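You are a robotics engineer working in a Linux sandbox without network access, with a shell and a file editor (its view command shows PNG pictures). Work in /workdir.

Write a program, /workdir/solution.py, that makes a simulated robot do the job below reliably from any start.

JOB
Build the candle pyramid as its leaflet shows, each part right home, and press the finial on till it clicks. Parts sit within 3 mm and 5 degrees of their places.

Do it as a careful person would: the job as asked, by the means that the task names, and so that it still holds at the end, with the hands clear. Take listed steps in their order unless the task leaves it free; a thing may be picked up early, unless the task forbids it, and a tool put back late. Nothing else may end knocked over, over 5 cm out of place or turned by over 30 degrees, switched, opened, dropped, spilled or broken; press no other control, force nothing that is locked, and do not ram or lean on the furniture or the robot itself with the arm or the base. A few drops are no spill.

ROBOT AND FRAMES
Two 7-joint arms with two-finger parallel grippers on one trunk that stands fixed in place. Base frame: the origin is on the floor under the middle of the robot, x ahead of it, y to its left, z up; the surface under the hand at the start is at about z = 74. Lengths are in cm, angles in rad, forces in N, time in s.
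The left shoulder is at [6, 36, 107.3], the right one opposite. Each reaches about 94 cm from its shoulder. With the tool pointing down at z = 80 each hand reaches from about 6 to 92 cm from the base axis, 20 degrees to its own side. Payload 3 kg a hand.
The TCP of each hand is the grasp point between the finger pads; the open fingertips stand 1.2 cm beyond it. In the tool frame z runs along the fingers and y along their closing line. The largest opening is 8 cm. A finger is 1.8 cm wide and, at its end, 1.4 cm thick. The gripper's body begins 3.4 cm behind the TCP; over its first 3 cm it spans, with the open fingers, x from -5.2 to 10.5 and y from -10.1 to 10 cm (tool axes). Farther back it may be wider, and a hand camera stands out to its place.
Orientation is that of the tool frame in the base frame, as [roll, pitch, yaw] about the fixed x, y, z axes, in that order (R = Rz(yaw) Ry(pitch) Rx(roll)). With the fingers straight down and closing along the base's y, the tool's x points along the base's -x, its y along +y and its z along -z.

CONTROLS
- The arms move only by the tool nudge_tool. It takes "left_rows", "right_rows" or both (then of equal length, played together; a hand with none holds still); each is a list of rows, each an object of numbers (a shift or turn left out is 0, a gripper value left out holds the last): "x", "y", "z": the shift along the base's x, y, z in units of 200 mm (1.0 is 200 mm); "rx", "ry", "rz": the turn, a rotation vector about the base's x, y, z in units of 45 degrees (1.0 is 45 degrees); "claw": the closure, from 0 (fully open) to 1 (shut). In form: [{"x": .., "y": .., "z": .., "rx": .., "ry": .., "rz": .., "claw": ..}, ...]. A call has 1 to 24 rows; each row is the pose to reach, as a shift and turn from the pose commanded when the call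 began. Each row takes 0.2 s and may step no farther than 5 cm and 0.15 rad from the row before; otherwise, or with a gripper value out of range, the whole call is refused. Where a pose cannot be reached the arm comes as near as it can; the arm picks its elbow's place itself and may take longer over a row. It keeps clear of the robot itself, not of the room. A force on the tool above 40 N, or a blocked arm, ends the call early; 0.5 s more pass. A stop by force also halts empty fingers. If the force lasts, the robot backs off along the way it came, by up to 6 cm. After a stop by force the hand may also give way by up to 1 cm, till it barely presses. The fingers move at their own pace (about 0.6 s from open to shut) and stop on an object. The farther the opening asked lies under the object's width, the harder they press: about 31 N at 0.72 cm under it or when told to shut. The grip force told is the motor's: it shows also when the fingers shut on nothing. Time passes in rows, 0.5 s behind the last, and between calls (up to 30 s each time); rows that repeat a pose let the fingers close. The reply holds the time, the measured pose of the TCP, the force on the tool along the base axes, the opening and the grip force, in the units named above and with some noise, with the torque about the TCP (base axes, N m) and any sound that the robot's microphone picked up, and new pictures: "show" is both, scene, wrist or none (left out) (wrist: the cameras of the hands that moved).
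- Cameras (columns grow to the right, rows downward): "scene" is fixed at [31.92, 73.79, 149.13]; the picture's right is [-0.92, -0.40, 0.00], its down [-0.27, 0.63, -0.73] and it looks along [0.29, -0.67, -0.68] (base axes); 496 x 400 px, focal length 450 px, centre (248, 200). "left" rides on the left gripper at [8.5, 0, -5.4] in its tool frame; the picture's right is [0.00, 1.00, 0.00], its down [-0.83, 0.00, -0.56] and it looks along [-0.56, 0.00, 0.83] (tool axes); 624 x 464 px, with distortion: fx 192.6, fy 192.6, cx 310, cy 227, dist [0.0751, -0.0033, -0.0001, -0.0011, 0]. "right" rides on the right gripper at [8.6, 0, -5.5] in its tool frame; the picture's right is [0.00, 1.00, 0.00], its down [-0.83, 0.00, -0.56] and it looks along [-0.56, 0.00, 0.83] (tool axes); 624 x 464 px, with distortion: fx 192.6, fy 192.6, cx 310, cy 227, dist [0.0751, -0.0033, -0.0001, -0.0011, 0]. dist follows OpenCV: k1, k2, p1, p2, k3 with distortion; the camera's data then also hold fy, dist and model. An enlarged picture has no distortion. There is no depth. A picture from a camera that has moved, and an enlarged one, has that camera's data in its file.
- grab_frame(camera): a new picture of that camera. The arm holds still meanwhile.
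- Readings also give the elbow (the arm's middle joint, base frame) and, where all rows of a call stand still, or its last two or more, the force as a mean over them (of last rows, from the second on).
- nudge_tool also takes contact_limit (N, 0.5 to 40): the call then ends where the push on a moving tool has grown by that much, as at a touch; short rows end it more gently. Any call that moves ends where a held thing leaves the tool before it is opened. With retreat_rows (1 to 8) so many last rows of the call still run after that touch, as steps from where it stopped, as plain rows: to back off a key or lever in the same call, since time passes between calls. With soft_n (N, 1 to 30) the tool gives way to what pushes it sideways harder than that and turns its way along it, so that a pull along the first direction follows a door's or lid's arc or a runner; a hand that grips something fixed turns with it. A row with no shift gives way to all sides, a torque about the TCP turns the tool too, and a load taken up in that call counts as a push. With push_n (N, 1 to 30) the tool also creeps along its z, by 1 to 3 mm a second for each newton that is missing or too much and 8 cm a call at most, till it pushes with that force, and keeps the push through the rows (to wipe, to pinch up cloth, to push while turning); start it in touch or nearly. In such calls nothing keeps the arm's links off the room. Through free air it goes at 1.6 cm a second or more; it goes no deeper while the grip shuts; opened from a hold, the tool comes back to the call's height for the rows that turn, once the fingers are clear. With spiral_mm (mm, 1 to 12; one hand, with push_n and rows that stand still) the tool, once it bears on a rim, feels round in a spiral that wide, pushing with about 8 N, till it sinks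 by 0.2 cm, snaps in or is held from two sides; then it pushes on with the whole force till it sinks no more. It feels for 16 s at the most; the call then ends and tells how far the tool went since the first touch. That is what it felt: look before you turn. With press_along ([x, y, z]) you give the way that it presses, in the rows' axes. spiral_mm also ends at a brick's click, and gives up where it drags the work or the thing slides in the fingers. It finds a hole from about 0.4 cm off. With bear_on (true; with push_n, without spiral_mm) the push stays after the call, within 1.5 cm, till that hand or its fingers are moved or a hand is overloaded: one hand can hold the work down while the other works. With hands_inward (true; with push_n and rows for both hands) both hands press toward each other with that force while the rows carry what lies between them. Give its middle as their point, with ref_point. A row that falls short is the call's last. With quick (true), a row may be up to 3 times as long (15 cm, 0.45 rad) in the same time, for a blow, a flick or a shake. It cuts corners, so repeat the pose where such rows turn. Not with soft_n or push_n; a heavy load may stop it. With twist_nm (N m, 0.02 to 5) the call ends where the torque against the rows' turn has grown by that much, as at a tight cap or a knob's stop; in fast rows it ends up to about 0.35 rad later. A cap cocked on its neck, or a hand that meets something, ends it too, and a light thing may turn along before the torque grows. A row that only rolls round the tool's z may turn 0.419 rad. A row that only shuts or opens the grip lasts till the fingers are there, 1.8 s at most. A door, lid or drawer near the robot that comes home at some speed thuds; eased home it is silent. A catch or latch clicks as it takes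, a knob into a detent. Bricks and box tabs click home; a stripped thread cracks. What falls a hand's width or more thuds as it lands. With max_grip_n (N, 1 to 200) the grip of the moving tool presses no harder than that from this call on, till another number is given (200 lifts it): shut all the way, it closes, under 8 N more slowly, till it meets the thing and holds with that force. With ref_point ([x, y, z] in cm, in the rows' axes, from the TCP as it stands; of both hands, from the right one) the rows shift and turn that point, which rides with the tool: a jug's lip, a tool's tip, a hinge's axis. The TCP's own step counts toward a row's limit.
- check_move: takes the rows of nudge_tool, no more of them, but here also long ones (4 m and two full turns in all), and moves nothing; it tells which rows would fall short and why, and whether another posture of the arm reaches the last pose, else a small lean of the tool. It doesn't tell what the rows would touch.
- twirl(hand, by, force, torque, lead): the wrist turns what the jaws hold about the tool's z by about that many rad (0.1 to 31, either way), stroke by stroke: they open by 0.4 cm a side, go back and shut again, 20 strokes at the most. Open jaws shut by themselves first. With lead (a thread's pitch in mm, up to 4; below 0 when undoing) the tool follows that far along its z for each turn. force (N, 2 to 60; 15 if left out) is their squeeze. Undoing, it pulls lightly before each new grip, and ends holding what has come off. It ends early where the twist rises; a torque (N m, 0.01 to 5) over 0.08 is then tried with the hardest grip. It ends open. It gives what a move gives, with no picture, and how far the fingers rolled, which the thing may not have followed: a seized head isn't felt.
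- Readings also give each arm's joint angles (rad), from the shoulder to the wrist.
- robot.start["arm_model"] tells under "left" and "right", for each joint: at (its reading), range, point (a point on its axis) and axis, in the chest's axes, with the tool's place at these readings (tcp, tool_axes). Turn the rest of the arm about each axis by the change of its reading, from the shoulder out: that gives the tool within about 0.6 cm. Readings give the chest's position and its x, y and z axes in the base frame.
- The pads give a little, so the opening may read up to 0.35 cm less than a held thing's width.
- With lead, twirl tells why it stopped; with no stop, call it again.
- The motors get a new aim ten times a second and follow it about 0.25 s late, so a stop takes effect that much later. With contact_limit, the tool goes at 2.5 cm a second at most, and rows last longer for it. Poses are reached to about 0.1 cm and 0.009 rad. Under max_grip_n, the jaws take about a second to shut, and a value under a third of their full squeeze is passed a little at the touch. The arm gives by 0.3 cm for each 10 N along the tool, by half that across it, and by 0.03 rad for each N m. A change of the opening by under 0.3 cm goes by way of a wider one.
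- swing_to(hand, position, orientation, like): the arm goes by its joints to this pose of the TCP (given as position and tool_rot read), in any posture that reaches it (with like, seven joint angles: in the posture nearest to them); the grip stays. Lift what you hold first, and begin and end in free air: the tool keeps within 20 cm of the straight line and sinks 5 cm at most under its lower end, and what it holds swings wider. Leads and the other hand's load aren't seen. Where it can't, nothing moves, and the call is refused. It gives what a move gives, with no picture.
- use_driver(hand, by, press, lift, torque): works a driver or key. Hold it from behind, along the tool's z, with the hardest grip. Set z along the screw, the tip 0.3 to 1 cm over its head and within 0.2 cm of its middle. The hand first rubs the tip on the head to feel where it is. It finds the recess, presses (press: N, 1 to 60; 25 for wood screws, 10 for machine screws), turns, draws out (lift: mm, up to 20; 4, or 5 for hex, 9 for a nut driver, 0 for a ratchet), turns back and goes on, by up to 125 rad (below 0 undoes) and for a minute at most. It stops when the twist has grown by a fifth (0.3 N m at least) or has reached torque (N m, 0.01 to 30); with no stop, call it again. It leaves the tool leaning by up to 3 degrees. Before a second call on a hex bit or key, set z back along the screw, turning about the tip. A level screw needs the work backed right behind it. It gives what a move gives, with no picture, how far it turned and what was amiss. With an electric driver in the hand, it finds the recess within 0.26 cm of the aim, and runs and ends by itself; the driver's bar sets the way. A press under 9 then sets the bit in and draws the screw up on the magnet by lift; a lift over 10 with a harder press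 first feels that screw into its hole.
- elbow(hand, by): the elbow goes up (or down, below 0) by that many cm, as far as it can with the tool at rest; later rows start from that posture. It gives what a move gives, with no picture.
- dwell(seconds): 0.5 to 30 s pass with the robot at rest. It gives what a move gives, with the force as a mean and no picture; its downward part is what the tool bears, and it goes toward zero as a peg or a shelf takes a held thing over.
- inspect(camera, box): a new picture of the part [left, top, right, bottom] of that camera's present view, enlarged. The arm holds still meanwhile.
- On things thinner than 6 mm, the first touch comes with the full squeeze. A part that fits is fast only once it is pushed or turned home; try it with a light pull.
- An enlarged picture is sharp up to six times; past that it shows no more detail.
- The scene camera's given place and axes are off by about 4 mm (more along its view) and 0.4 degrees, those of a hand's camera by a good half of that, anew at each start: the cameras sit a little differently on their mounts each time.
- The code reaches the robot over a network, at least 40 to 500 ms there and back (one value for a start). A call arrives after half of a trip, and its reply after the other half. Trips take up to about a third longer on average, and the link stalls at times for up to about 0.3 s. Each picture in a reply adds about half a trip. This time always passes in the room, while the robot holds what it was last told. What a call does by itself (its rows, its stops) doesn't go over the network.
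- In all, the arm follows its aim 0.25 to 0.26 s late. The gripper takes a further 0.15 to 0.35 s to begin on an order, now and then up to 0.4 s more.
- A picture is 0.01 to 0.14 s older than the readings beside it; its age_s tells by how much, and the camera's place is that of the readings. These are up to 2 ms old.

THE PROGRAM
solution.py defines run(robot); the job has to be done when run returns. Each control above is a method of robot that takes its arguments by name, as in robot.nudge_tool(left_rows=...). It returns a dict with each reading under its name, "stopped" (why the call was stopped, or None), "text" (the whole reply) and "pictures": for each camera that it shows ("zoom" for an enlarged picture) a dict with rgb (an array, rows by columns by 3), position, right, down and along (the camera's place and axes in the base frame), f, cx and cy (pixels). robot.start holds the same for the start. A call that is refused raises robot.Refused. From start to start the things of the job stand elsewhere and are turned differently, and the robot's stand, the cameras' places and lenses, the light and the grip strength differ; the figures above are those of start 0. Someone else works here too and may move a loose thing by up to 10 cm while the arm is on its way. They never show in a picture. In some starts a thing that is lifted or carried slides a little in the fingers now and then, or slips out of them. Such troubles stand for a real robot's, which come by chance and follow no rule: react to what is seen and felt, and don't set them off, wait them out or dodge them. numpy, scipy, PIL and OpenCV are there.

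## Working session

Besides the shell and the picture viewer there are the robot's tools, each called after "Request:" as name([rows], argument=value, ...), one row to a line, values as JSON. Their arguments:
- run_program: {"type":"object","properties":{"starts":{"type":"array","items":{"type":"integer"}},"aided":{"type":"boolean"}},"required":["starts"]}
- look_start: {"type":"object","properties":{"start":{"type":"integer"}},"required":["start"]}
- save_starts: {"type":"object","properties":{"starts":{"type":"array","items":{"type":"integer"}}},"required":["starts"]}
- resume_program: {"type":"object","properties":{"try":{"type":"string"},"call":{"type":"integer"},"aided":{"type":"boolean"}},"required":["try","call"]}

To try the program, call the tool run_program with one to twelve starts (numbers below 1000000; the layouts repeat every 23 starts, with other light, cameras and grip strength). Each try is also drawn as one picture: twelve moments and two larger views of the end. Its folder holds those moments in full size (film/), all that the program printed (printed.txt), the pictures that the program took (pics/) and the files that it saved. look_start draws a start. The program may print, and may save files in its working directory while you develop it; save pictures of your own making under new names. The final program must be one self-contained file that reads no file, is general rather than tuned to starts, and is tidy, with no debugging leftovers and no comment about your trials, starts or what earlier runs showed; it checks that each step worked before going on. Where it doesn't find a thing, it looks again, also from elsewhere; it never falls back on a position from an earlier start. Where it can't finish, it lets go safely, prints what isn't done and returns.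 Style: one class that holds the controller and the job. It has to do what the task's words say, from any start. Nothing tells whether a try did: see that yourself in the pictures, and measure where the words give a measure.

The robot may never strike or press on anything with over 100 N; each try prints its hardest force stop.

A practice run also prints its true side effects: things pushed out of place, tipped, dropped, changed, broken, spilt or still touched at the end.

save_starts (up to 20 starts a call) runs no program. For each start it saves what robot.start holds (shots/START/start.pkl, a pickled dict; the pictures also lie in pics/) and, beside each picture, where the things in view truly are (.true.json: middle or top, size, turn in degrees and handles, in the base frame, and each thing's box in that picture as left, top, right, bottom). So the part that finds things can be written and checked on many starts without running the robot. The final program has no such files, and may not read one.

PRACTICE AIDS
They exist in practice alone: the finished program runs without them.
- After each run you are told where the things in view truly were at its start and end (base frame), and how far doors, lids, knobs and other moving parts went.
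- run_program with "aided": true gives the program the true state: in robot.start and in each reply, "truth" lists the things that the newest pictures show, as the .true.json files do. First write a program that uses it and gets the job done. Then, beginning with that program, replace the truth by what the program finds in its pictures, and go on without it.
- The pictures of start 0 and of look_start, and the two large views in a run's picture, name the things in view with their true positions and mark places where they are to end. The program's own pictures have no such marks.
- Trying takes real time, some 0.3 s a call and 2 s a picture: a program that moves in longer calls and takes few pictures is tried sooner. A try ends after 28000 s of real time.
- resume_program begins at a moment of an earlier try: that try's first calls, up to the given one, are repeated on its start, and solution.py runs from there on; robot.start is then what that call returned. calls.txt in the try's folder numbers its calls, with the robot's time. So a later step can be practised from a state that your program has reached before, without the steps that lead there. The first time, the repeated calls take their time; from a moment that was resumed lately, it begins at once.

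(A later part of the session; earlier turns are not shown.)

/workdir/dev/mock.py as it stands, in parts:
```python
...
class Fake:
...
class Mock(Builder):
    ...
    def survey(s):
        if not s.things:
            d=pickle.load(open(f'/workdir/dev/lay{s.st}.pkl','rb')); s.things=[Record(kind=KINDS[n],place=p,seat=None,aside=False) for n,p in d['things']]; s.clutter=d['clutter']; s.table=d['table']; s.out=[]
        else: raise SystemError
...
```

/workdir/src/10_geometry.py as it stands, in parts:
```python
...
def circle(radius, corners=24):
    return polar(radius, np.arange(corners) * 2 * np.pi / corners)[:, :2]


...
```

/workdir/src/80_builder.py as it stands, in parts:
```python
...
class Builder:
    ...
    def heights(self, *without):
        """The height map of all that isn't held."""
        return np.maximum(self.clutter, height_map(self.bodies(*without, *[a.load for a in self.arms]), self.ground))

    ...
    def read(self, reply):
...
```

```bash
cd /workdir; cat src/84_moves.py src/86_job.py; cat dev/trace.py dev/build.sh
```

```text
    # ------------------------------------------------------------ choosing the next move
    def free_seats(self, kind):
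        return [seat for seat in range(len(kind.seats)) if all(thing.seat != seat for thing in self.all_of(kind))]

    def best_move(self, thing, room, places, onward=0.0, seats=None):
        """The cheapest arm and grip to take the part to one of the places, each with the cost that is still to
        come there; a held part keeps its grip."""
        kind, holder = thing.kind, self.holder(thing)
        arms, grips = ([holder], [holder.grip]) if holder else (self.arms, grips_of(kind))
        best = Record(cost=np.inf)
        for first in range(0, len(grips) if len(places) else 0, 8):
            chunk = grips[first:first + 8]
            if chunk[0].cost + 1.5 > best.cost:
                break
            takes, taken = np.zeros((2, 1, 1, 1), int) if holder else handling(arms, room, kind, [thing.place], chunk)
            if np.isfinite(takes).any():
                puts, put = handling(arms, room, kind, places, chunk, seats is not None)
                costs = takes + puts + np.reshape(onward, (-1, 1)) + [grip.cost for grip in chunk]
                a, p, g = np.unravel_index(costs.argmin(), costs.shape)
                if costs[a, p, g] < best.cost:
                    best = Record(cost=costs[a, p, g], thing=thing, arm=arms[a], grip=chunk[g], seat=seats and seats[p],
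                                  aspect=kind.aspects[taken[a, 0, g]], goal=places[p] @ kind.aspects[put[a, p, g]])
        return best

    def move_home(self, thing):
        seats = self.free_seats(thing.kind)
        places = [self.carrier(thing.kind).place @ thing.kind.seats[seat] for seat in seats]
        return Record(**vars(self.best_move(thing, self.room(thing), places, seats=seats)), aside=False)

    def move_aside(self, thing, due=False):
        """A move to an open spot; for a part that is due, to where another grip can take it home."""
        kind, heights = thing.kind, self.heights(thing)
        room, places = make_room(heights), resting_places(kind, heights, self.table, self.centre())
        if not places:
            return Record(cost=np.inf)
        grips = [grip for grip in grips_of(kind) if grip.cost < 3.5]
        regrips = handling(self.arms, room, kind, places, grips)[0] + [grip.cost for grip in grips]
        onward = np.array([[3 * abs(grip.tool[2, 0]) for grip in grips]])
        if due:
            seats = [self.carrier(kind).place @ kind.seats[seat] for seat in self.free_seats(kind)]
            onward = handling(self.arms, room, kind, seats, grips, True)[0].min(1)
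        for _ in range(3):
            values = REGRIP + (regrips + onward[:, None]).min((0, 2))
            onward = np.minimum(onward, (regrips + values[:, None]).min(1))
        return Record(**vars(self.best_move(thing, room, places, values)), aside=not due)

    def can_take(self, thing, without=(), extra=()):
        """Whether a hand can come down on the part and lift it, were some things gone and some bodies added."""
        kind = thing.kind
        heights = np.maximum(self.heights(thing, *without), height_map(extra, self.ground))
        own = height_map([(kind.shape, thing.place)], 0)
        if np.sum((own > 0) & (heights > own + 1)) > 40:
            return False
        room, grips = make_room(heights), grips_of(kind)
        return any(handling(self.arms, room, kind, [thing.place], grips[first:first + 8])[0].min() < np.inf
                   for first in range(0, len(grips), 8))

    def clearing(self, thing):
        """A move that takes the part out of the way or, if it is shut in, one of the parts that shut it in."""
        middle = moved(thing.place, thing.kind.shape.middle)
        near = [t for t in self.all_of(*STEPS) if t is not thing and (t.seat is None or t.kind is VANE)]
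        near.sort(key=lambda t: length((moved(t.place, t.kind.shape.hull) - middle)[:, :2]).min())
        for count, blocker in enumerate([thing, *near[:5]]):
            if self.can_take(thing, near[:count]):
                return self.move_aside(blocker)
        return Record(cost=np.inf)

    def next_move(self, kinds):
        """The next move towards seating a part of those kinds; the parts nearest to the pyramid go first."""
        def distance(thing):
            return length((moved(thing.place, thing.kind.mark) - self.centre())[:2])

        held = [arm.load for arm in self.arms if arm.load]
        things = held or sorted(self.loose(*kinds), key=distance)
        if not things:
            raise RuntimeError(f'no {kinds[0].name} is in sight')
        if held and (held[0].aside or held[0].kind.number != kinds[0].number):
            return self.move_aside(held[0])
        best = Record(cost=np.inf)
        for plan, thing in itertools.product((self.move_home, lambda t: self.move_aside(t, due=True)), things):
            if best.cost > EASY and (held or self.can_take(thing)):
                best = min(best, plan(thing), key=lambda move: move.cost)
        if held:
            return best
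        if best.cost == np.inf:
            return min((self.clearing(thing) for thing in things), key=lambda move: move.cost)
        loose = self.loose(*STEPS)
        for thing in loose if best.seat is not None else ():
            if thing is not best.thing and distance(thing) < 27:
                if not self.can_take(thing, loose, [(best.thing.kind.shape, best.goal)]):
                    clearing = self.clearing(thing)
                    if clearing.cost < np.inf:
                        return clearing
        return best

    # ------------------------------------------------------------ handling the parts
    def fetch(self, move):
        """Picks the part up, unless it proves to lie elsewhere than planned."""
        arm, thing, kind = move.arm, move.thing, move.thing.kind
        planned, hold = thing.place, move.aspect @ move.grip.tool
        self.travel(arm, raised(planned @ hold, 7), kind.opening)
        for height, pace in (3, 0.5), (0, 0.3):
            self.must_refit(thing, [self.snap(arm, moved(thing.place, kind.shape.middle), kind.shape.radius + 1)])
            tool = thing.place @ hold
            if length((tool - planned @ hold)[:3, 3]) > 0.8 or turn_between(tool, planned @ hold) > 0.3:
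                return
            self.feel(arm, raised(tool, arm.tool[2, 3] - tool[2, 3]))
            if self.feel(arm, raised(tool, height), pace) > 0.6:
                arm.failures.append(tool)
                raise RuntimeError(f'something is in the way of the {kind.name}')
        self.stay(arm, 2, move.grip.width - SQUEEZE)
        if not -0.4 < arm.opening - move.grip.width < 0.55:
            arm.failures.append(tool)
            self.stay(arm, 2, kind.opening)
            raise RuntimeError(f'the fingers did not get a good hold of the {kind.name}')
        wedged = kind is VANE and arm.opening > move.grip.width + 0.12
        hold = (hold if kind.key or wedged else move.grip.tool) @ pose(moved(inverse(tool), arm.tool[:3, 3]) * (1, 0, 1))
        arm.load, arm.grip, thing.seat, thing.aside = thing, Record(tool=hold, width=move.grip.width, cost=0), None, move.aside
        self.move(arm, raised(arm.tool, 3.5), 0.7)
        self.must_refit(thing, [self.snap(arm, moved(thing.place, kind.shape.middle), kind.shape.radius + 1)])

    def let_go(self, arm):
        thing, arm.load = arm.load, None
        self.stay(arm, 2, thing.kind.opening)
        self.feel(arm, raised(arm.tool, 5))

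    def bring(self, arm, place, pace=0.5, play=0.02):
        """Moves the held part towards the place till it touches; turns it only if it is off by more than the play."""
        if turn_between(place, arm.load.place) < play:
            place = shifted(arm.load.place, (place - arm.load.place)[:3, 3])
        return self.feel(arm, place @ arm.grip.tool, pace)

    def lay_down(self, move):
        arm, thing = move.arm, move.thing
        self.travel(arm, raised(move.goal @ arm.grip.tool, 3))
        if self.bring(arm, raised(move.goal, 1.5)) > 0.5:
            raise RuntimeError(f'something is in the way of the {thing.kind.name}')
        self.bring(arm, raised(move.goal, -1), 0.2)
        self.let_go(arm)
        self.must_refit(thing, [self.snap(arm, moved(thing.place, thing.kind.shape.middle), thing.kind.shape.radius + 2)])

    def watch(self, arm, goal):
        """Brings the other hand's camera to where it sees the held part go into its seat."""
        kind, tool = arm.load.kind, goal @ arm.grip.tool
        tools = np.array([arm.tool, raised(tool, kind.depth + 5), tool])
        hover = raised(goal, kind.depth + 0.5)
        sights = np.vstack([moved(place, polar(1.3, np.arange(6) * np.pi / 3, 0.3)) for place in (goal, hover)])
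        bodies = self.bodies(arm.load) + hand_bodies(hover @ arm.grip.tool, arm.opening)
        self.take_post(self.other(arm), hover[:3, 3], [(tool @ arm.lens.mount)[:3, 3]],
                       all_balls(arm, tools, solve_arm(arm, tools)[0]), sights, bodies)

    def height_over(self, arm, goal):
        return moved(inverse(goal), arm.load.place[:3, 3])[2]

    def insert(self, arm, seat):
        """Measures the held part and its seat together and lowers the part in; tells whether it went in."""
        thing, kind = arm.load, arm.load.kind
        carrier = self.carrier(kind)

        def goal(height=0.0):
            return seated_pose(kind, carrier.place @ seat, thing.place) @ pose(height * UP)

        for attempt in range(5):
            if self.bring(arm, goal(kind.depth + 0.6)) > 1:
                return False
            views = self.snap_both(goal(kind.depth + 0.5)[:3, 3], min(kind.shape.radius, 5) + 1)
            self.must_refit(carrier, views, goal())
            self.must_refit(thing, views)
            self.bring(arm, goal(kind.depth + 0.35))
            self.bring(arm, goal(-0.3), 0.14, np.inf)
            if attempt and self.height_over(arm, goal()) > min(kind.depth - 0.45, 0.8):
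                self.stay(arm, 4, push_n=8, spiral_mm=3, press_along=(-goal()[:3, 2]).tolist())
                self.bring(arm, goal(-0.3), 0.14, np.inf)
            if self.height_over(arm, goal()) < min(kind.depth - 0.45, 0.8):
                return True
            self.feel(arm, raised(arm.tool, kind.depth + 0.4 - self.height_over(arm, goal())))
        return False

    def press(self, arm, goal):
        """Presses the finial on, harder and harder till it clicks."""
        for force in 10, 18, 28:
            if not self.clicks:
                self.stay(arm, 8, push_n=force, press_along=(-goal[:3, 2]).tolist())

    def seat(self, move):
        """Carries the held part to its seat, sets it in, and looks whether it sits right home."""
        arm, thing, kind = move.arm, move.thing, move.thing.kind
        carrier = self.carrier(kind)
        seat = inverse(carrier.place) @ move.goal
        self.travel(arm, raised(move.goal @ arm.grip.tool, kind.depth + 3.5))
        self.watch(arm, move.goal)
        self.must_refit(thing, self.snap_both(moved(thing.place, kind.shape.middle), kind.shape.radius + 1))
        self.must_refit(carrier, self.snap_both(moved(carrier.place, carrier.kind.shape.middle),
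                                                carrier.kind.shape.radius + 1))
        goal = seated_pose(kind, carrier.place @ seat, thing.place)
        if length((goal - move.goal)[:3, 3]) > 1 or turn_between(goal, thing.place) > 0.25:
            return
        self.bring(arm, raised(goal, thing.place[2, 3] - goal[2, 3]))
        self.clicks = 0
        if not self.insert(arm, seat):
            arm.failures.append(goal @ arm.grip.tool)
            raise RuntimeError(f'the {kind.name} would not go in')
        if kind is FINIAL:
            self.press(arm, goal)
        elif self.height_over(arm, carrier.place @ seat) > 0.2:
            self.stay(arm, 8, push_n=8, soft_n=2, press_along=(-goal[:3, 2]).tolist())
        self.let_go(arm)
        views = self.snap_both(moved(goal, kind.shape.middle), kind.shape.radius + 2)
        self.must_refit(carrier, views, goal)
        self.relocate(thing, seated_pose(kind, carrier.place @ seat, thing.place))
        if kind.key:
            self.find_spin(thing, views)
        self.must_refit(thing, views)
        self.note_seat(thing)

    # ------------------------------------------------------------ the job
    def due(self):
        """The kinds of part that aren't all home, in the leaflet's order."""
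        return [kind for kind in STEPS if self.free_seats(kind)]

    def advance(self):
        due = self.due()
        move = self.next_move([kind for kind in due if kind.number == due[0].number])
        if move.cost == np.inf:
            raise RuntimeError(f'no grip brings the {due[0].name} home')
        if not move.arm.load:
            self.fetch(move)
        elif move.seat is None:
            self.lay_down(move)
        else:
            self.seat(move)

    def build(self):
        """Goes through the steps; after a setback it looks the table over and carries on from what it finds."""
        setbacks, moves = 0, 0
        while setbacks < 14 and moves < 120:
            try:
                for arm in self.arms:
                    if arm.tool[2, 3] < self.ground + 24:
                        self.feel(arm, within_reach(arm, raised(arm.tool, 4)[None])[0])
                self.survey()
                while self.due() and moves < 120:
                    moves += 1
                    self.advance()
                break
            except (RuntimeError, self.robot.Refused) as trouble:
                setbacks += 1
                print(f'Setback: {trouble}')
        self.finish()

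    def finish(self):
        """Lays down what is still held, takes the hands clear and says what is left undone."""
        for arm in self.arms:
            try:
                move = self.move_aside(arm.load) if arm.load else None
                if move and move.cost < np.inf:
                    self.lay_down(move)
                self.park(arm)
            except (RuntimeError, self.robot.Refused) as trouble:
                print(f'While taking the hands clear: {trouble}')
        undone = ', '.join(kind.name for kind in self.due())
        print(f'Not done: {undone}.' if undone else 'The pyramid is built.')


def run(robot):
    Builder(robot).build()


import pickle, time, traceback
def _show(T): return '(%.2f %.2f %.2f | %.1f %.1f %.1f)'%(*T[:3,3],*np.degrees(Rotation.from_matrix(T[:3,:3]).as_euler('xyz')))
_judged=judged_fit; _FITS=[]
def judged_fit(*a,**k):
    f=_judged(*a,**k); _FITS.append(f); return f
class Traced(Builder):
    def __init__(s,robot):
        s.f=open('log.txt','w'); s.d=open('fits.pkl','wb'); s.t=0; s.n=0; s.calls=0; s.fits=0; s.brief=[]; s.quiet=False; super().__init__(robot)
    def log(s,*a): print('%6.1f c%d'%(s.t,s.calls),*a,file=s.f,flush=True)
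    def read(s,r):
        s.t=r['t']; s.calls+=r is not s.robot.start; return super().read(r)
    def command(s,arm,steps,opening=None,**o):
        rob=s.robot; s.last=None
        class Spy:
            def nudge_tool(_,**k): s.last=rob.nudge_tool(**k); return s.last
            def __getattr__(_,n): return getattr(rob,n)
        s.robot=Spy()
        try: return super().command(arm,steps,opening,**o)
        finally:
            s.robot=rob; r=s.last
            if r:
                extra=[l[:200] for l in r['text'].split('\n') if l.strip() and not l.startswith(('left_','right_','chest','t:','left joints','right joints'))]
                extra=['TOUCH'+l[14:18] if 'as much as was asked' in l else l for l in extra]
                if extra or (o and set(o)!={'contact_limit'}) or (opening and len(steps)==2 and not steps.any()): s.log('   cmd',arm.name[0],len(steps),o,_show(arm.tool),'F',r[arm.name+'_force'],'w',arm.opening,r[arm.name+'_gripper_force'],*extra)
    def snap(s,*a):
        v=super().snap(*a); v.index=s.n; s.n+=1; s.calls+=1; return v
    def state(s): return dict(things=[(t.kind.name,t.place,t.seat) for t in s.things],ground=s.ground,arms=[dict(tool=a.tool,opening=a.opening,joints=a.joints,tone=a.tone,correction=a.correction,shift=a.shift,bias=a.bias,load=[k for k,t in enumerate(s.things) if t is a.load],grip=a.grip and (a.grip.tool,a.grip.width)) for a in s.arms])
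    def dump(s,what,views,**k):
        pickle.dump(dict(what=what,t=s.t,**s.state(),views=[dict(index=v.index,arm=v.arm.name,place=v.place,given=v.given,reading=v.reading,f=v.f,centre=v.centre,hands=[(0 if h is FINGER else 1 if h is PALM else 2,p) for h,p in v.hands]) for v in views],**k),s.d); s.d.flush(); s.fits+=1
    def refit(s,thing,views,about=None):
        s.dump('refit',views,thing=[k for k,t in enumerate(s.things) if t is thing][0],about=about); old=thing.place; _FITS.clear(); ok=super().refit(thing,views,about)
        s.log('  fit#%d'%(s.fits-1),thing.kind.name,'held' if s.holder(thing) else 'loose' if thing.seat is None else 'seated','OK' if ok else 'FAILED',['%.2f/%.2f'%(f.score,f.quality) for f in _FITS],np.round(_FITS[0].qualities,2),'d',np.round(thing.place[:3,3]-old[:3,3],2),np.round(np.degrees(turn_of(thing.place@inverse(old))),1),_show(thing.place))
        return ok
    def take_stock(s,views):
        s.dump('stock',views); super().take_stock(views); s.log('stock#%d'%(s.fits-1),'missing',[k.name for k in (BASE,VANE_TRAY,CANDLE_TRAY,LEAFLET,*STEPS) if s.missing(k)])
    def survey(s):
        s.log('SURVEY'); super().survey()
        for t in s.things: s.log('    ',t.kind.name,t.seat,_show(t.place))
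        for a in s.arms: s.log('    cal',_show(a.correction),np.round(a.shift,2),np.round(a.bias,2))
        pickle.dump(dict(things=[(t.kind.name,t.place) for t in s.things],seats=[t.seat for t in s.things],clutter=s.clutter,table=s.table),open('lay%d.pkl'%s.surveys,'wb'))
    def act(s,name,m):
        s.log(name.upper(),m.thing.kind.name,m.arm.name,'cost %.1f'%m.cost,'seat',m.seat,'aside' if m.aside else '','grip',_show(m.grip.tool),'goal',_show(m.goal),'cpu %.0f'%time.process_time())
        try: getattr(Builder,name)(s,m)
        except Exception as e: s.log('TROUBLE',repr(e)); raise
    def fetch(s,m): s.act('fetch',m)
    def seat(s,m): s.act('seat',m)
    def lay_down(s,m): s.act('lay_down',m)
    def note_seat(s,thing,*a):
        old=thing.place; super().note_seat(thing,*a)
        if not a: s.log('  NOTE',thing.kind.name,thing.seat,'off',np.round(old[:3,3]-thing.place[:3,3],2),'%.1f deg'%np.degrees(turn_between(old,thing.place)))
    def bring(s,arm,place,*a):
        r=super().bring(arm,place,*a)
        s.log('   bring',a,'rest',np.round((arm.load.place-place)[:3,3],2),'%.1f deg'%np.degrees(turn_between(arm.load.place,place))); return r
    def take_post(s,arm,point,*a):
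        ok=super().take_post(arm,point,*a); s.log('   post',arm.name,ok,np.round((arm.tool@arm.lens.mount)[:3,3]-point),np.round(arm.joints,1)); return ok
    def travel(s,arm,target,*a,**k):
        super().travel(arm,target,*a,**k); s.log('   travel',arm.name,_show(arm.tool),np.round(arm.joints,1),'planned',np.round(solve_arm(arm,arm.tool[None])[0][0],1))
def run(robot):
    b=Traced(robot)
    try: b.build()
    except Exception: print(traceback.format_exc()[-400:]); b.log(traceback.format_exc())
    print('t %.0f cpu %.0f'%(b.t,time.process_time()))
#!/bin/bash
# build.sh [dev-tail ...] : concatenates src (and dev tails) into solution.py
cd /workdir; cat src/*.py "$@" > solution.py; python -c "import ast;ast.parse(open('solution.py').read())" && wc -l solution.py
```

View /workdir/start0/pics/000_scene.png

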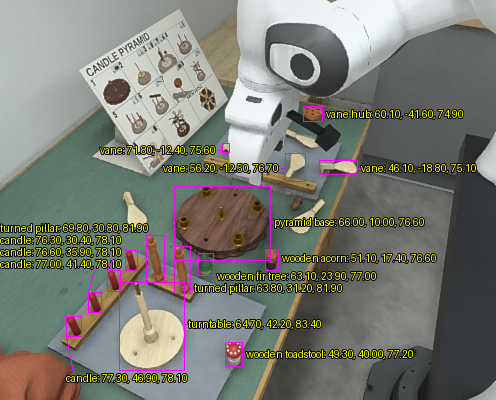

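```bash
cd /workdir; cat dev/mock.py dev/t_take.py dev/ev.sh dev/lg.sh dev/rp.py dev/load.py; ls runs/019_start10 runs/018_start2; df -h /workdir | tail -1; nproc; free -g
```

```text
exec(open('/workdir/dev/load.py').read())
KINDS={k.name:k for k in [BASE,VANE_TRAY,CANDLE_TRAY,LEAFLET]+STEPS}
class Fake:
    Refused=ValueError
    def __init__(s,st):
        s.start=pickle.load(open(f'/workdir/shots/{st}/start.pkl','rb')); s.r=dict(s.start); s.arms={h:make_arm(h,s.start) for h in('left','right')}; s.t=0; s.width=1; s.bad=0; s.b=None
    def nudge_tool(s,left_rows=None,right_rows=None,**k):
        h='left' if left_rows else 'right'; rows=left_rows or right_rows; T=tool_pose(h,s.r); last=T; assert len(rows)<=24; Ns=[]
        for r in rows:
            N=shifted(T,20*np.array([r['x'],r['y'],r['z']]),np.pi/4*np.array([r['rx'],r['ry'],r['rz']])); assert length(N[:3,3]-last[:3,3])<=5 and turn_between(N,last)<=.15; last=N; Ns.append(N)
        q,c=solve_arm(s.arms[h],np.array(Ns)); s.bad+=np.isinf(c).sum()
        s.t+=.2*len(rows)+.8
        if 'claw' in r: s.r[h+'_width']=max(8*(1-r['claw']),s.width); s.r[h+'_gripper_force']=20
        s.r[h+'_position']=N[:3,3]; s.r[h+'_tool_rot']=Rotation.from_matrix(N[:3,:3]).as_euler('xyz'); s.r[h+'_joint angles']=q[-1]; s.r['stopped']=None; s.r['text']=''; return s.r
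    def elbow(s,**k): return s.r
class Mock(Builder):
    def best_move(s,thing,room,places,*a,**k):
        m=super().best_move(thing,room,places,*a,**k)
        if m.cost<np.inf: m.stage=min(places,key=lambda p:length((p-m.goal)[:3,3])+3*min(turn_between(p@thing.kind.aspects,m.goal)+.01*thing.kind.aspect_costs))
        return m
    def survey(s):
        if not s.things:
            d=pickle.load(open(f'/workdir/dev/lay{s.st}.pkl','rb')); s.things=[Record(kind=KINDS[n],place=p,seat=None,aside=False) for n,p in d['things']]; s.clutter=d['clutter']; s.table=d['table']; s.out=[]
        else: raise SystemError
    def snap(s,*a): return None
    def refit(s,t,*a):
        if s.holder(t): s.relocate(t,t.place)
        return True
    def find_spin(s,*a): pass
    def fetch(s,m):
        s.robot.width=m.grip.width-.05+.4*(m.thing.kind is VANE and turn_between(m.aspect,np.eye(4))>.4); s.out.append('%s%s%s%.0f'%(m.thing.kind.name[:3],m.arm.name[0].upper(),'*' if m.aside else '~' if m.seat is None else '',m.cost)); super().fetch(m)
    def lay_down(s,m): super().lay_down(m); s.out[-1]+='v'; m.thing.place=m.stage; assert len(s.out)<34
    def take_post(s,*a):
        ok=super().take_post(*a)
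        if not ok: s.out[-1]+='?'
        return ok
    def park(s,a): s.out[-1]+='p'; super().park(a)
if __name__=='__main__':
  for st in map(int,sys.argv[1:]):
    t=time.process_time(); b=Mock(Fake(st)); b.st=st
    try: b.build()
    except (SystemError,AssertionError): pass
    print(st,'cpu %.0f sim %.0f bad %d'%(time.process_time()-t,b.robot.t,b.robot.bad),*b.out,flush=True)
exec(open('/workdir/dev/mock.py').read().split("if __name__")[0])
def why(b,t):
    room=b.room(t); k=t.kind; g=grips_of(k); T=(t.place@k.aspects[:,None]@np.array([x.tool for x in g])).reshape(-1,4,4)
    T=T[(T[:,2,2]<.1)&(abs(T[:,2,1])<.55)]; f=ease_of(room.fingers,T,np.float32(finger_skin(k.opening)))>0; y=ease_of(room.body,T,BODY_SKIN)>0; o='n%d fing%d body%d both%d'%(len(T),f.sum(),y.sum(),(f&y).sum())
    for a in b.arms:
        q,c=solve_arm(a,T); ik=np.isfinite(c); fr=headroom(room.arm,arm_balls(a,q))>0; o+=' | ik%d ik&f%d ik&y%d all%d arm%d'%(ik.sum(),(ik&f).sum(),(ik&y).sum(),(ik&f&y).sum(),(ik&f&y&fr).sum())
    return o
for st in map(int,sys.argv[1:]):
    b=Mock(Fake(st)); b.st=st; b.survey(); o=[]
    for t in b.all_of(*STEPS):
        room=b.room(t); g=grips_of(t.kind); c=handling(b.arms,room,t.kind,[t.place],g)[0][:,0]+[x.cost for x in g]
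        if c.min()>6: o.append('%s %s L%.0f R%.0f '%(t.kind.name[:4],show(t.place),*c.min(1))+why(b,t))
    print(st,*o,sep='\n    ')
a=b.arms[0]; print(a.low,a.high,a.at); print(a.points,a.home)
#!/bin/bash
# ev.sh RUN_START [from to]: main events only
d=/workdir/runs/${1%_*}_start${1#*_}; awk -v a=${2:-0} -v b=${3:-99999} '$1>=a && $1<=b' $d/log.txt | grep -E 'FETCH|SEAT|LAY_DOWN|TROUBLE|SURVEY|NOTE|FAILED|heard|stock|SETBACK' | sed -E 's/ grip \(.*goal/ goal/; s/ cpu [0-9]+//; s/ c[0-9]+ / /; s/cmd.*heard/heard/; s/\[.*\] d .*\] / /; s/RuntimeError//' | cut -c1-130
#!/bin/bash
# lg.sh RUN_START from_t to_t : log without survey listings
d=$(ls -d /workdir/runs/${1%_*}_start${1#*_}); awk -v a=$2 -v b=$3 '$1>=a && $1<=b' $d/log.txt | grep -v '^ *[0-9.]* c[0-9]*      [a-z]' | cut -c1-${4:-210}
exec(open('/workdir/dev/load.py').read())
KINDS={k.name:k for k in [BASE,VANE_TRAY,CANDLE_TRAY,LEAFLET]+STEPS}
def rundir(r): return r if '/' in r else sorted(glob.glob('/workdir/runs/*_start%s'%r if '_' not in r else '/workdir/runs/%s_start%s'%tuple(r.split('_'))))[-1]
def records(r):
    f=open(rundir(r)+'/fits.pkl','rb'); o=[]
    while True:
        try: o.append(pickle.load(f))
        except Exception: return o
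_st=pickle.load(open('/workdir/shots/0/start.pkl','rb'))
def restore(r,d):
    """builder + views as they were at record d"""
    b=Builder(Record(start=_st)); pics=sorted(glob.glob(rundir(r)+'/pics/*_zoom.png'),key=lambda p:int(os.path.basename(p).split('_')[0]))
    b.things=[Record(kind=KINDS[n],place=p,seat=s,aside=False) for n,p,s in d['things']]; b.ground=d['ground']
    for a,x in zip(b.arms,d['arms']):
        vars(a).update({k:x[k] for k in('tool','opening','joints','tone','correction','shift','bias')}); a.load=b.things[x['load'][0]] if x['load'] else None
        a.grip=x['grip'] and Record(tool=x['grip'][0],width=x['grip'][1],cost=0)
    vs=[Record(arm=b.arms[v['arm']=='right'],reading=v['reading'],given=v['given'],place=v['place'],f=v['f'],centre=v['centre'],codes=None,ridges=None,index=v['index'],
        image=cv2.GaussianBlur(cv2.imread(pics[v['index']])[:,:,::-1].copy(),(0,0),.8),hands=[((FINGER,PALM,FITTINGS)[k],p) for k,p in v['hands']]) for v in d['views']]
    mark_known(vs,[]); l=sorted(glob.glob(rundir(r)+'/lay*.pkl'))
    if l: x=pickle.load(open(l[0],'rb')); b.clutter=x['clutter']; b.table=x['table']
    return b,vs
if __name__=='__main__':
    r=sys.argv[1]; R=records(r); ims=[]
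    for n in map(int,sys.argv[2:]):
        d=R[n]; b,vs=restore(r,d); t=b.things[d['thing']]; old=t.place; ok=b.refit(t,vs,d['about']); print(n,t.kind.name,ok,show(old),show(t.place))
        if len(vs)>3: vs=sorted(vs,key=lambda v:-v.f/pixels_of(v,old[:3,3])[1]*in_picture(v,pixels_of(v,old[:3,3])[0]))[:2]
        for v in vs:
            im=draw(v,[(t.kind.shape,old)],1,b.bodies(t),(0,0,255)); im=draw(v,[(t.kind.shape,t.place)],1,b.bodies(t),(255,255,0),im); cv2.putText(im,'%d %s'%(n,t.kind.name),(3,20),0,.7,(0,255,255),2); ims.append(im)
    sheet(ims,min(4,len(ims)) if len(ims)>6 else min(3,len(ims)),w=468 if len(ims)>6 else 624)
import glob,pickle,time,sys,os
_src=''.join(open(_f).read() for _f in sorted(glob.glob('/workdir/src/*.py'))); _f='/tmp/all_%d.py'%(hash(_src)%1); open(_f,'w').write(_src); exec(compile(_src,_f,'exec'))
np.set_printoptions(suppress=True,precision=2,linewidth=170)
def P(x,y,z,yaw=0,roll=0,pitch=0):
    T=np.eye(4);T[:3,3]=x,y,z;T[:3,:3]=Rotation.from_euler('xyz',np.radians([roll,pitch,yaw])).as_matrix();return T
def show(T): return '(%.2f %.2f %.2f | %.1f %.1f %.1f)'%(*T[:3,3],*np.degrees(Rotation.from_matrix(T[:3,:3]).as_euler('xyz')))
def draw(v,bodies,s=1,others=(),colour=(255,255,0),im=None):
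    if im is None: im=np.ascontiguousarray(cv2.resize(v.image[:,:,::-1],None,fx=s,fy=s,interpolation=cv2.INTER_CUBIC))
    for shape,place in bodies:
        i=outline_points(shape,place,v.place[:3,3],[*others,*v.hands],700); u,_=pixels_of(v,moved(place,shape.edges[i,0]))
        for a in (u+.5)*s-.5:
            if abs(a).max()<5000: cv2.circle(im,(int(a[0]*16),int(a[1]*16)),11,colour,-1,cv2.LINE_AA,4)
    return im
def sheet(ims,cols,f='/tmp/a.png',w=468):
    o=[]
    for im in ims:
        h=int(w*464/624); s=min(w/im.shape[1],h/im.shape[0]); im=cv2.resize(im,None,fx=s,fy=s,interpolation=cv2.INTER_AREA if s<1 else cv2.INTER_CUBIC); c=np.zeros((h,w,3),np.uint8); c[:im.shape[0],:im.shape[1]]=im[:h,:w]; o.append(c)
    while len(o)%cols:o.append(o[0]*0)
    cv2.imwrite(f,np.vstack([np.hstack(o[i:i+cols]) for i in range(0,len(o),cols)]))
runs/018_start2:
calls.txt
film
film.png
pics
printed.txt
solution.py

runs/019_start10:
calls.txt
film
film.png
lay1.pkl
pics
posture.txt
printed.txt
solution.py
/dev/vda        252G  2.1G   80G   3% /
2
               total        used        free      shared  buff/cache   available
Mem:               3           0           3           0           0           3
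Swap:              0           0           0
```

```bash
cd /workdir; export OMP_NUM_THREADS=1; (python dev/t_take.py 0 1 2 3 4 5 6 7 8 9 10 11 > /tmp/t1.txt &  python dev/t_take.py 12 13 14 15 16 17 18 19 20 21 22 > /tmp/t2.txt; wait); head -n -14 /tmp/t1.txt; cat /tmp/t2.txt
```

```text
0
    fini (51.71 -2.94 75.25 | 91.3 78.7 176.2) L7 R7 n640 fing54 body138 both22 | ik554 ik&f46 ik&y52 all14 arm14 | ik349 ik&f25 ik&y92 all13 arm13
1
2
    vane (86.29 4.31 75.21 | -36.6 7.8 104.3) L10 Rinf n787 fing429 body94 both85 | ik109 ik&f61 ik&y12 all12 arm12 | ik0 ik&f0 ik&y0 all0 arm0
3
    vane (46.90 2.65 75.36 | -37.4 7.8 -73.2) L7 R8 n787 fing438 body194 both181 | ik533 ik&f283 ik&y87 all83 arm83 | ik555 ik&f310 ik&y117 all109 arm109
    vane (49.27 -17.74 77.53 | 164.4 16.7 -135.9) Linf Rinf n212 fing90 body0 both0 | ik172 ik&f70 ik&y0 all0 arm0 | ik161 ik&f60 ik&y0 all0 arm0
4
    vane (84.83 6.50 75.20 | -36.8 7.6 51.8) Linf Rinf n787 fing392 body177 both156 | ik141 ik&f53 ik&y0 all0 arm0 | ik0 ik&f0 ik&y0 all0 arm0
    acor (90.31 25.91 74.02 | -0.5 0.2 18.7) Linf Rinf n1824 fing1824 body599 both599 | ik267 ik&f267 ik&y33 all33 arm0 | ik0 ik&f0 ik&y0 all0 arm0
5
    vane (58.59 -27.68 76.11 | -40.7 11.7 168.8) L8 R7 n787 fing323 body173 both159 | ik189 ik&f101 ik&y65 all61 arm61 | ik540 ik&f221 ik&y114 all104 arm104
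6
    vane (77.64 5.46 75.22 | -37.1 7.7 66.6) L8 R16 n787 fing433 body130 both126 | ik336 ik&f204 ik&y70 all70 arm70 | ik199 ik&f128 ik&y1 all1 arm1
    vane (86.56 19.60 75.27 | -36.4 7.9 -22.2) L8 Rinf n787 fing473 body325 both293 | ik152 ik&f82 ik&y73 all67 arm53 | ik0 ik&f0 ik&y0 all0 arm0
    fir  (72.17 60.56 74.09 | -0.7 -0.5 -22.4) Linf Rinf n1344 fing39 body0 both0 | ik503 ik&f26 ik&y0 all0 arm0 | ik0 ik&f0 ik&y0 all0 arm0
    toad (91.35 54.75 73.75 | 5.0 1.5 -73.4) Linf Rinf n3552 fing1762 body105 both89 | ik340 ik&f175 ik&y0 all0 arm0 | ik0 ik&f0 ik&y0 all0 arm0
7
    cand (86.11 19.43 74.95 | -0.6 -0.3 0.2) Linf Rinf n3648 fing3088 body738 both738 | ik918 ik&f723 ik&y0 all0 arm0 | ik0 ik&f0 ik&y0 all0 arm0
8
    vane (71.97 -4.28 75.11 | -36.9 7.8 32.0) L7 R7 n787 fing385 body129 both128 | ik374 ik&f215 ik&y60 all60 arm60 | ik224 ik&f136 ik&y69 all69 arm69
9
    fir  (56.53 48.86 74.22 | 1.6 -3.2 -10.8) L6 Rinf n1344 fing744 body20 both20 | ik986 ik&f508 ik&y9 all9 arm9 | ik0 ik&f0 ik&y0 all0 arm0
10
    vane (88.26 3.73 75.20 | -36.3 7.8 165.9) L8 Rinf n787 fing438 body142 both131 | ik99 ik&f47 ik&y16 all16 arm15 | ik0 ik&f0 ik&y0 all0 arm0
    vane (84.85 19.33 75.18 | -36.3 7.6 -104.5) L9 Rinf n787 fing427 body276 both236 | ik163 ik&f87 ik&y69 all59 arm22 | ik0 ik&f0 ik&y0 all0 arm0
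11
    brid (45.21 -31.81 74.04 | 0.3 -0.1 92.4) Linf Rinf n284 fing0 body172 both0 | ik54 ik&f0 ik&y40 all0 arm0 | ik196 ik&f0 ik&y94 all0 arm0
12
    cand (86.04 34.38 75.12 | -0.7 0.7 0.5) L8 Rinf n3648 fing3084 body748 both746 | ik1079 ik&f800 ik&y6 all6 arm6 | ik0 ik&f0 ik&y0 all0 arm0
    vane (85.74 10.90 75.09 | -36.4 7.4 68.0) Linf Rinf n787 fing30 body183 both20 | ik144 ik&f0 ik&y2 all0 arm0 | ik0 ik&f0 ik&y0 all0 arm0
    toad (92.85 37.32 73.96 | -1.2 0.6 -1.3) Linf Rinf n3552 fing2568 body541 both526 | ik344 ik&f250 ik&y3 all3 arm0 | ik0 ik&f0 ik&y0 all0 arm0
13
    vane (79.72 -4.76 75.37 | -36.5 7.7 -27.7) L10 R8 n787 fing541 body192 both186 | ik90 ik&f53 ik&y13 all13 arm13 | ik295 ik&f209 ik&y73 all67 arm67
    vane (84.22 5.83 75.42 | -37.7 8.0 -13.6) Linf Rinf n787 fing560 body281 both265 | ik118 ik&f84 ik&y56 all52 arm0 | ik0 ik&f0 ik&y0 all0 arm0
14
    vane (79.63 6.13 75.33 | -36.0 7.5 43.1) L6 R11 n787 fing460 body221 both207 | ik332 ik&f219 ik&y68 all64 arm36 | ik86 ik&f48 ik&y2 all2 arm2
15
    vane (83.80 0.60 75.31 | -36.3 7.2 -103.9) Linf R10 n787 fing518 body266 both250 | ik70 ik&f18 ik&y0 all0 arm0 | ik71 ik&f54 ik&y13 all13 arm13
16
    vane (80.66 10.24 75.51 | -36.2 8.3 -37.7) L13 Rinf n787 fing619 body121 both121 | ik226 ik&f165 ik&y6 all6 arm6 | ik0 ik&f0 ik&y0 all0 arm0
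17
    vane (49.49 -8.64 75.20 | -35.6 8.1 -89.9) L7 R8 n787 fing420 body175 both156 | ik506 ik&f267 ik&y90 all83 arm83 | ik530 ik&f293 ik&y102 all89 arm89
    vane (86.92 12.84 75.12 | -36.4 7.6 66.9) Linf Rinf n787 fing392 body205 both174 | ik129 ik&f44 ik&y0 all0 arm0 | ik0 ik&f0 ik&y0 all0 arm0
18
    vane (81.24 11.02 75.25 | -35.8 7.7 69.7) L9 Rinf n787 fing470 body195 both180 | ik270 ik&f161 ik&y45 all42 arm14 | ik0 ik&f0 ik&y0 all0 arm0
    fir  (49.63 53.07 75.98 | -157.6 72.2 -73.0) Linf Rinf n224 fing36 body0 both0 | ik224 ik&f36 ik&y0 all0 arm0 | ik0 ik&f0 ik&y0 all0 arm0
    toad (57.40 53.66 73.98 | 0.1 -0.6 58.5) L6 Rinf n3552 fing1120 body25 both25 | ik2374 ik&f699 ik&y3 all3 arm3 | ik0 ik&f0 ik&y0 all0 arm0
19
20
    vane (77.39 -21.63 76.17 | -37.3 7.4 -109.9) Linf Rinf n787 fing542 body0 both0 | ik0 ik&f0 ik&y0 all0 arm0 | ik356 ik&f240 ik&y0 all0 arm0
    vane (82.02 2.17 75.17 | -36.2 7.6 55.3) Linf Rinf n787 fing383 body101 both94 | ik153 ik&f59 ik&y0 all0 arm0 | ik147 ik&f50 ik&y0 all0 arm0
    fir  (65.03 37.05 74.96 | 0.9 0.2 -10.3) L7 Rinf n1344 fing1052 body15 both15 | ik764 ik&f614 ik&y3 all3 arm3 | ik0 ik&f0 ik&y0 all0 arm0
21
    vane (46.37 15.56 75.24 | -37.2 7.5 -97.9) L7 R7 n787 fing453 body157 both146 | ik596 ik&f344 ik&y92 all84 arm84 | ik382 ik&f220 ik&y78 all73 arm73
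    vane (49.97 -15.23 76.09 | -36.8 6.6 -82.0) L7 R8 n787 fing459 body229 both198 | ik440 ik&f258 ik&y126 all108 arm108 | ik570 ik&f335 ik&y161 all134 arm134
    vane (78.01 -9.66 76.08 | -37.9 7.5 -92.6) Linf R16 n787 fing485 body2 both2 | ik64 ik&f16 ik&y0 all0 arm0 | ik253 ik&f183 ik&y1 all1 arm1
22
    vane (84.71 7.99 75.14 | -36.7 7.8 -105.2) Linf Rinf n787 fing399 body199 both169 | ik106 ik&f24 ik&y0 all0 arm0 | ik10 ik&f2 ik&y0 all0 arm0
[-2.78 -1.65 -2.78  0.62 -2.3   0.2  -3.57] [2.78 1.65 2.78 2.96 2.3  3.04 2.  ] [ 0.08 -0.07  0.1   2.26  0.01  0.94  0.17]
[[  6.    36.01 107.3 ]
 [  6.    36.01 107.3 ]
 [  3.86  36.17 138.83]
 [ 11.96  34.72 139.39]
 [ 47.37  28.53 123.58]
 [ 47.37  28.53 123.58]
 [ 56.05  27.03 112.88]] [[ -1.    -0.     0.    56.05]
 [ -0.     1.     0.    27.03]
 [  0.     0.    -1.   102.88]
 [  0.     0.     0.     1.  ]]
```

```bash
cd /workdir; cat > dev/maps.py <<'EOF'
exec(open('/workdir/dev/mock.py').read().split("if __name__")[0])
def mapim(b,label=''):
    h=b.heights()-b.ground; im=cv2.applyColorMap(np.uint8(np.clip(np.sqrt(np.maximum(h,0)/16),0,1)*255),cv2.COLORMAP_TURBO)
    im[(h<.05)]=(60,90,60); im[(h<.05)&~b.table]=(20,20,20)
    im=np.ascontiguousarray(im[::-1,::-1][400-340:400-70,640-580:640-60]); im=cv2.resize(im,None,fx=1.2,fy=1.2,interpolation=cv2.INTER_NEAREST)
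    def px(p): return (int((70-p[1])/.25*1.2),int((105-p[0])/.25*1.2))
    for y in (36,-36): cv2.circle(im,px((6,y)),int(80.5/.25*1.2),(200,200,200),1)
    cv2.putText(im,label,(3,18),0,.6,(255,255,255),2); return im
if __name__=='__main__':
    ims=[]
    for st in map(int,sys.argv[1:]):
        b=Mock(Fake(st)); b.st=st; b.survey(); ims.append(mapim(b,str(st)))
    while len(ims)%3: ims.append(ims[0]*0)
    cv2.imwrite('/tmp/a.png',np.vstack([np.hstack(ims[i:i+3]) for i in range(0,len(ims),3)]))
EOF
export OMP_NUM_THREADS=1; python dev/maps.py 3 4 6 7 11 12 13 17 18 20 21 22
```

```text
(no output)
```

View /tmp/a.png

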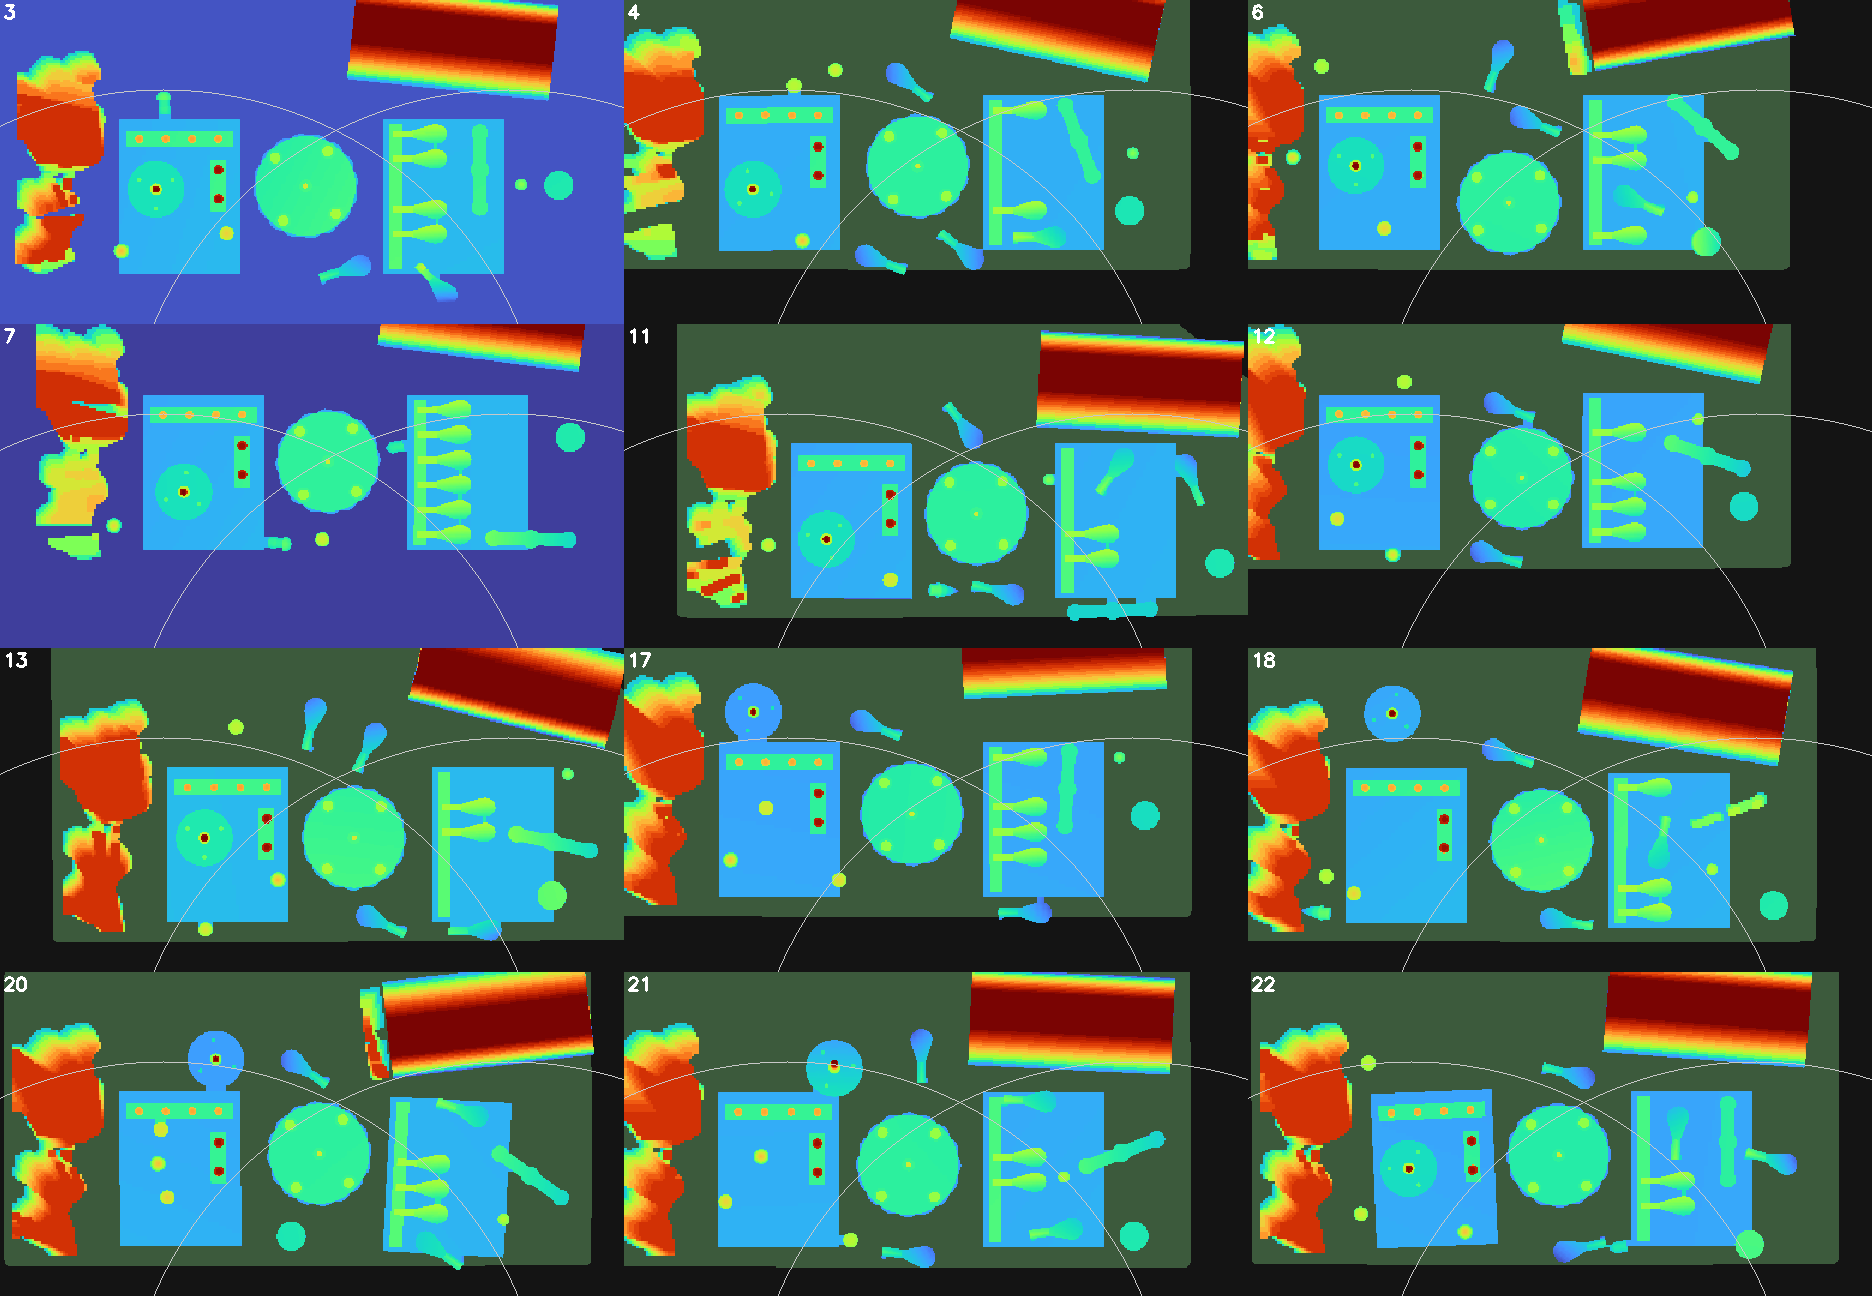

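```bash
cd /workdir; ls runs/019_start6/pics | head -40; python - <<'EOF'
import cv2,glob,numpy as np
f=sorted(glob.glob('/workdir/runs/019_start6/pics/*_zoom.png'))
g=sorted(glob.glob('/workdir/runs/019_start11/pics/*_zoom.png'))
ims=[cv2.imread(x) for x in (f[2],f[3],f[1],f[0],g[3],g[7])]
print([i.shape for i in ims])
ims=[cv2.resize(i,(624,464)) for i in ims]
cv2.imwrite('/tmp/a.png',np.vstack([np.hstack(ims[:3]),np.hstack(ims[3:])]))
EOF
```

```text
000_left.json
000_left.png
000_right.json
000_right.png
000_scene.json
000_scene.png
002_zoom.json
002_zoom.png
005_zoom.json
005_zoom.png
007_zoom.json
007_zoom.png
010_zoom.json
010_zoom.png
012_zoom.json
012_zoom.png
014_zoom.json
014_zoom.png
017_zoom.json
017_zoom.png
019_zoom.json
019_zoom.png
022_zoom.json
022_zoom.png
024_zoom.json
024_zoom.png
027_zoom.json
027_zoom.png
029_zoom.json
029_zoom.png
[(458, 624, 3), (458, 624, 3), (458, 624, 3), (458, 624, 3), (458, 624, 3), (458, 624, 3)]
```

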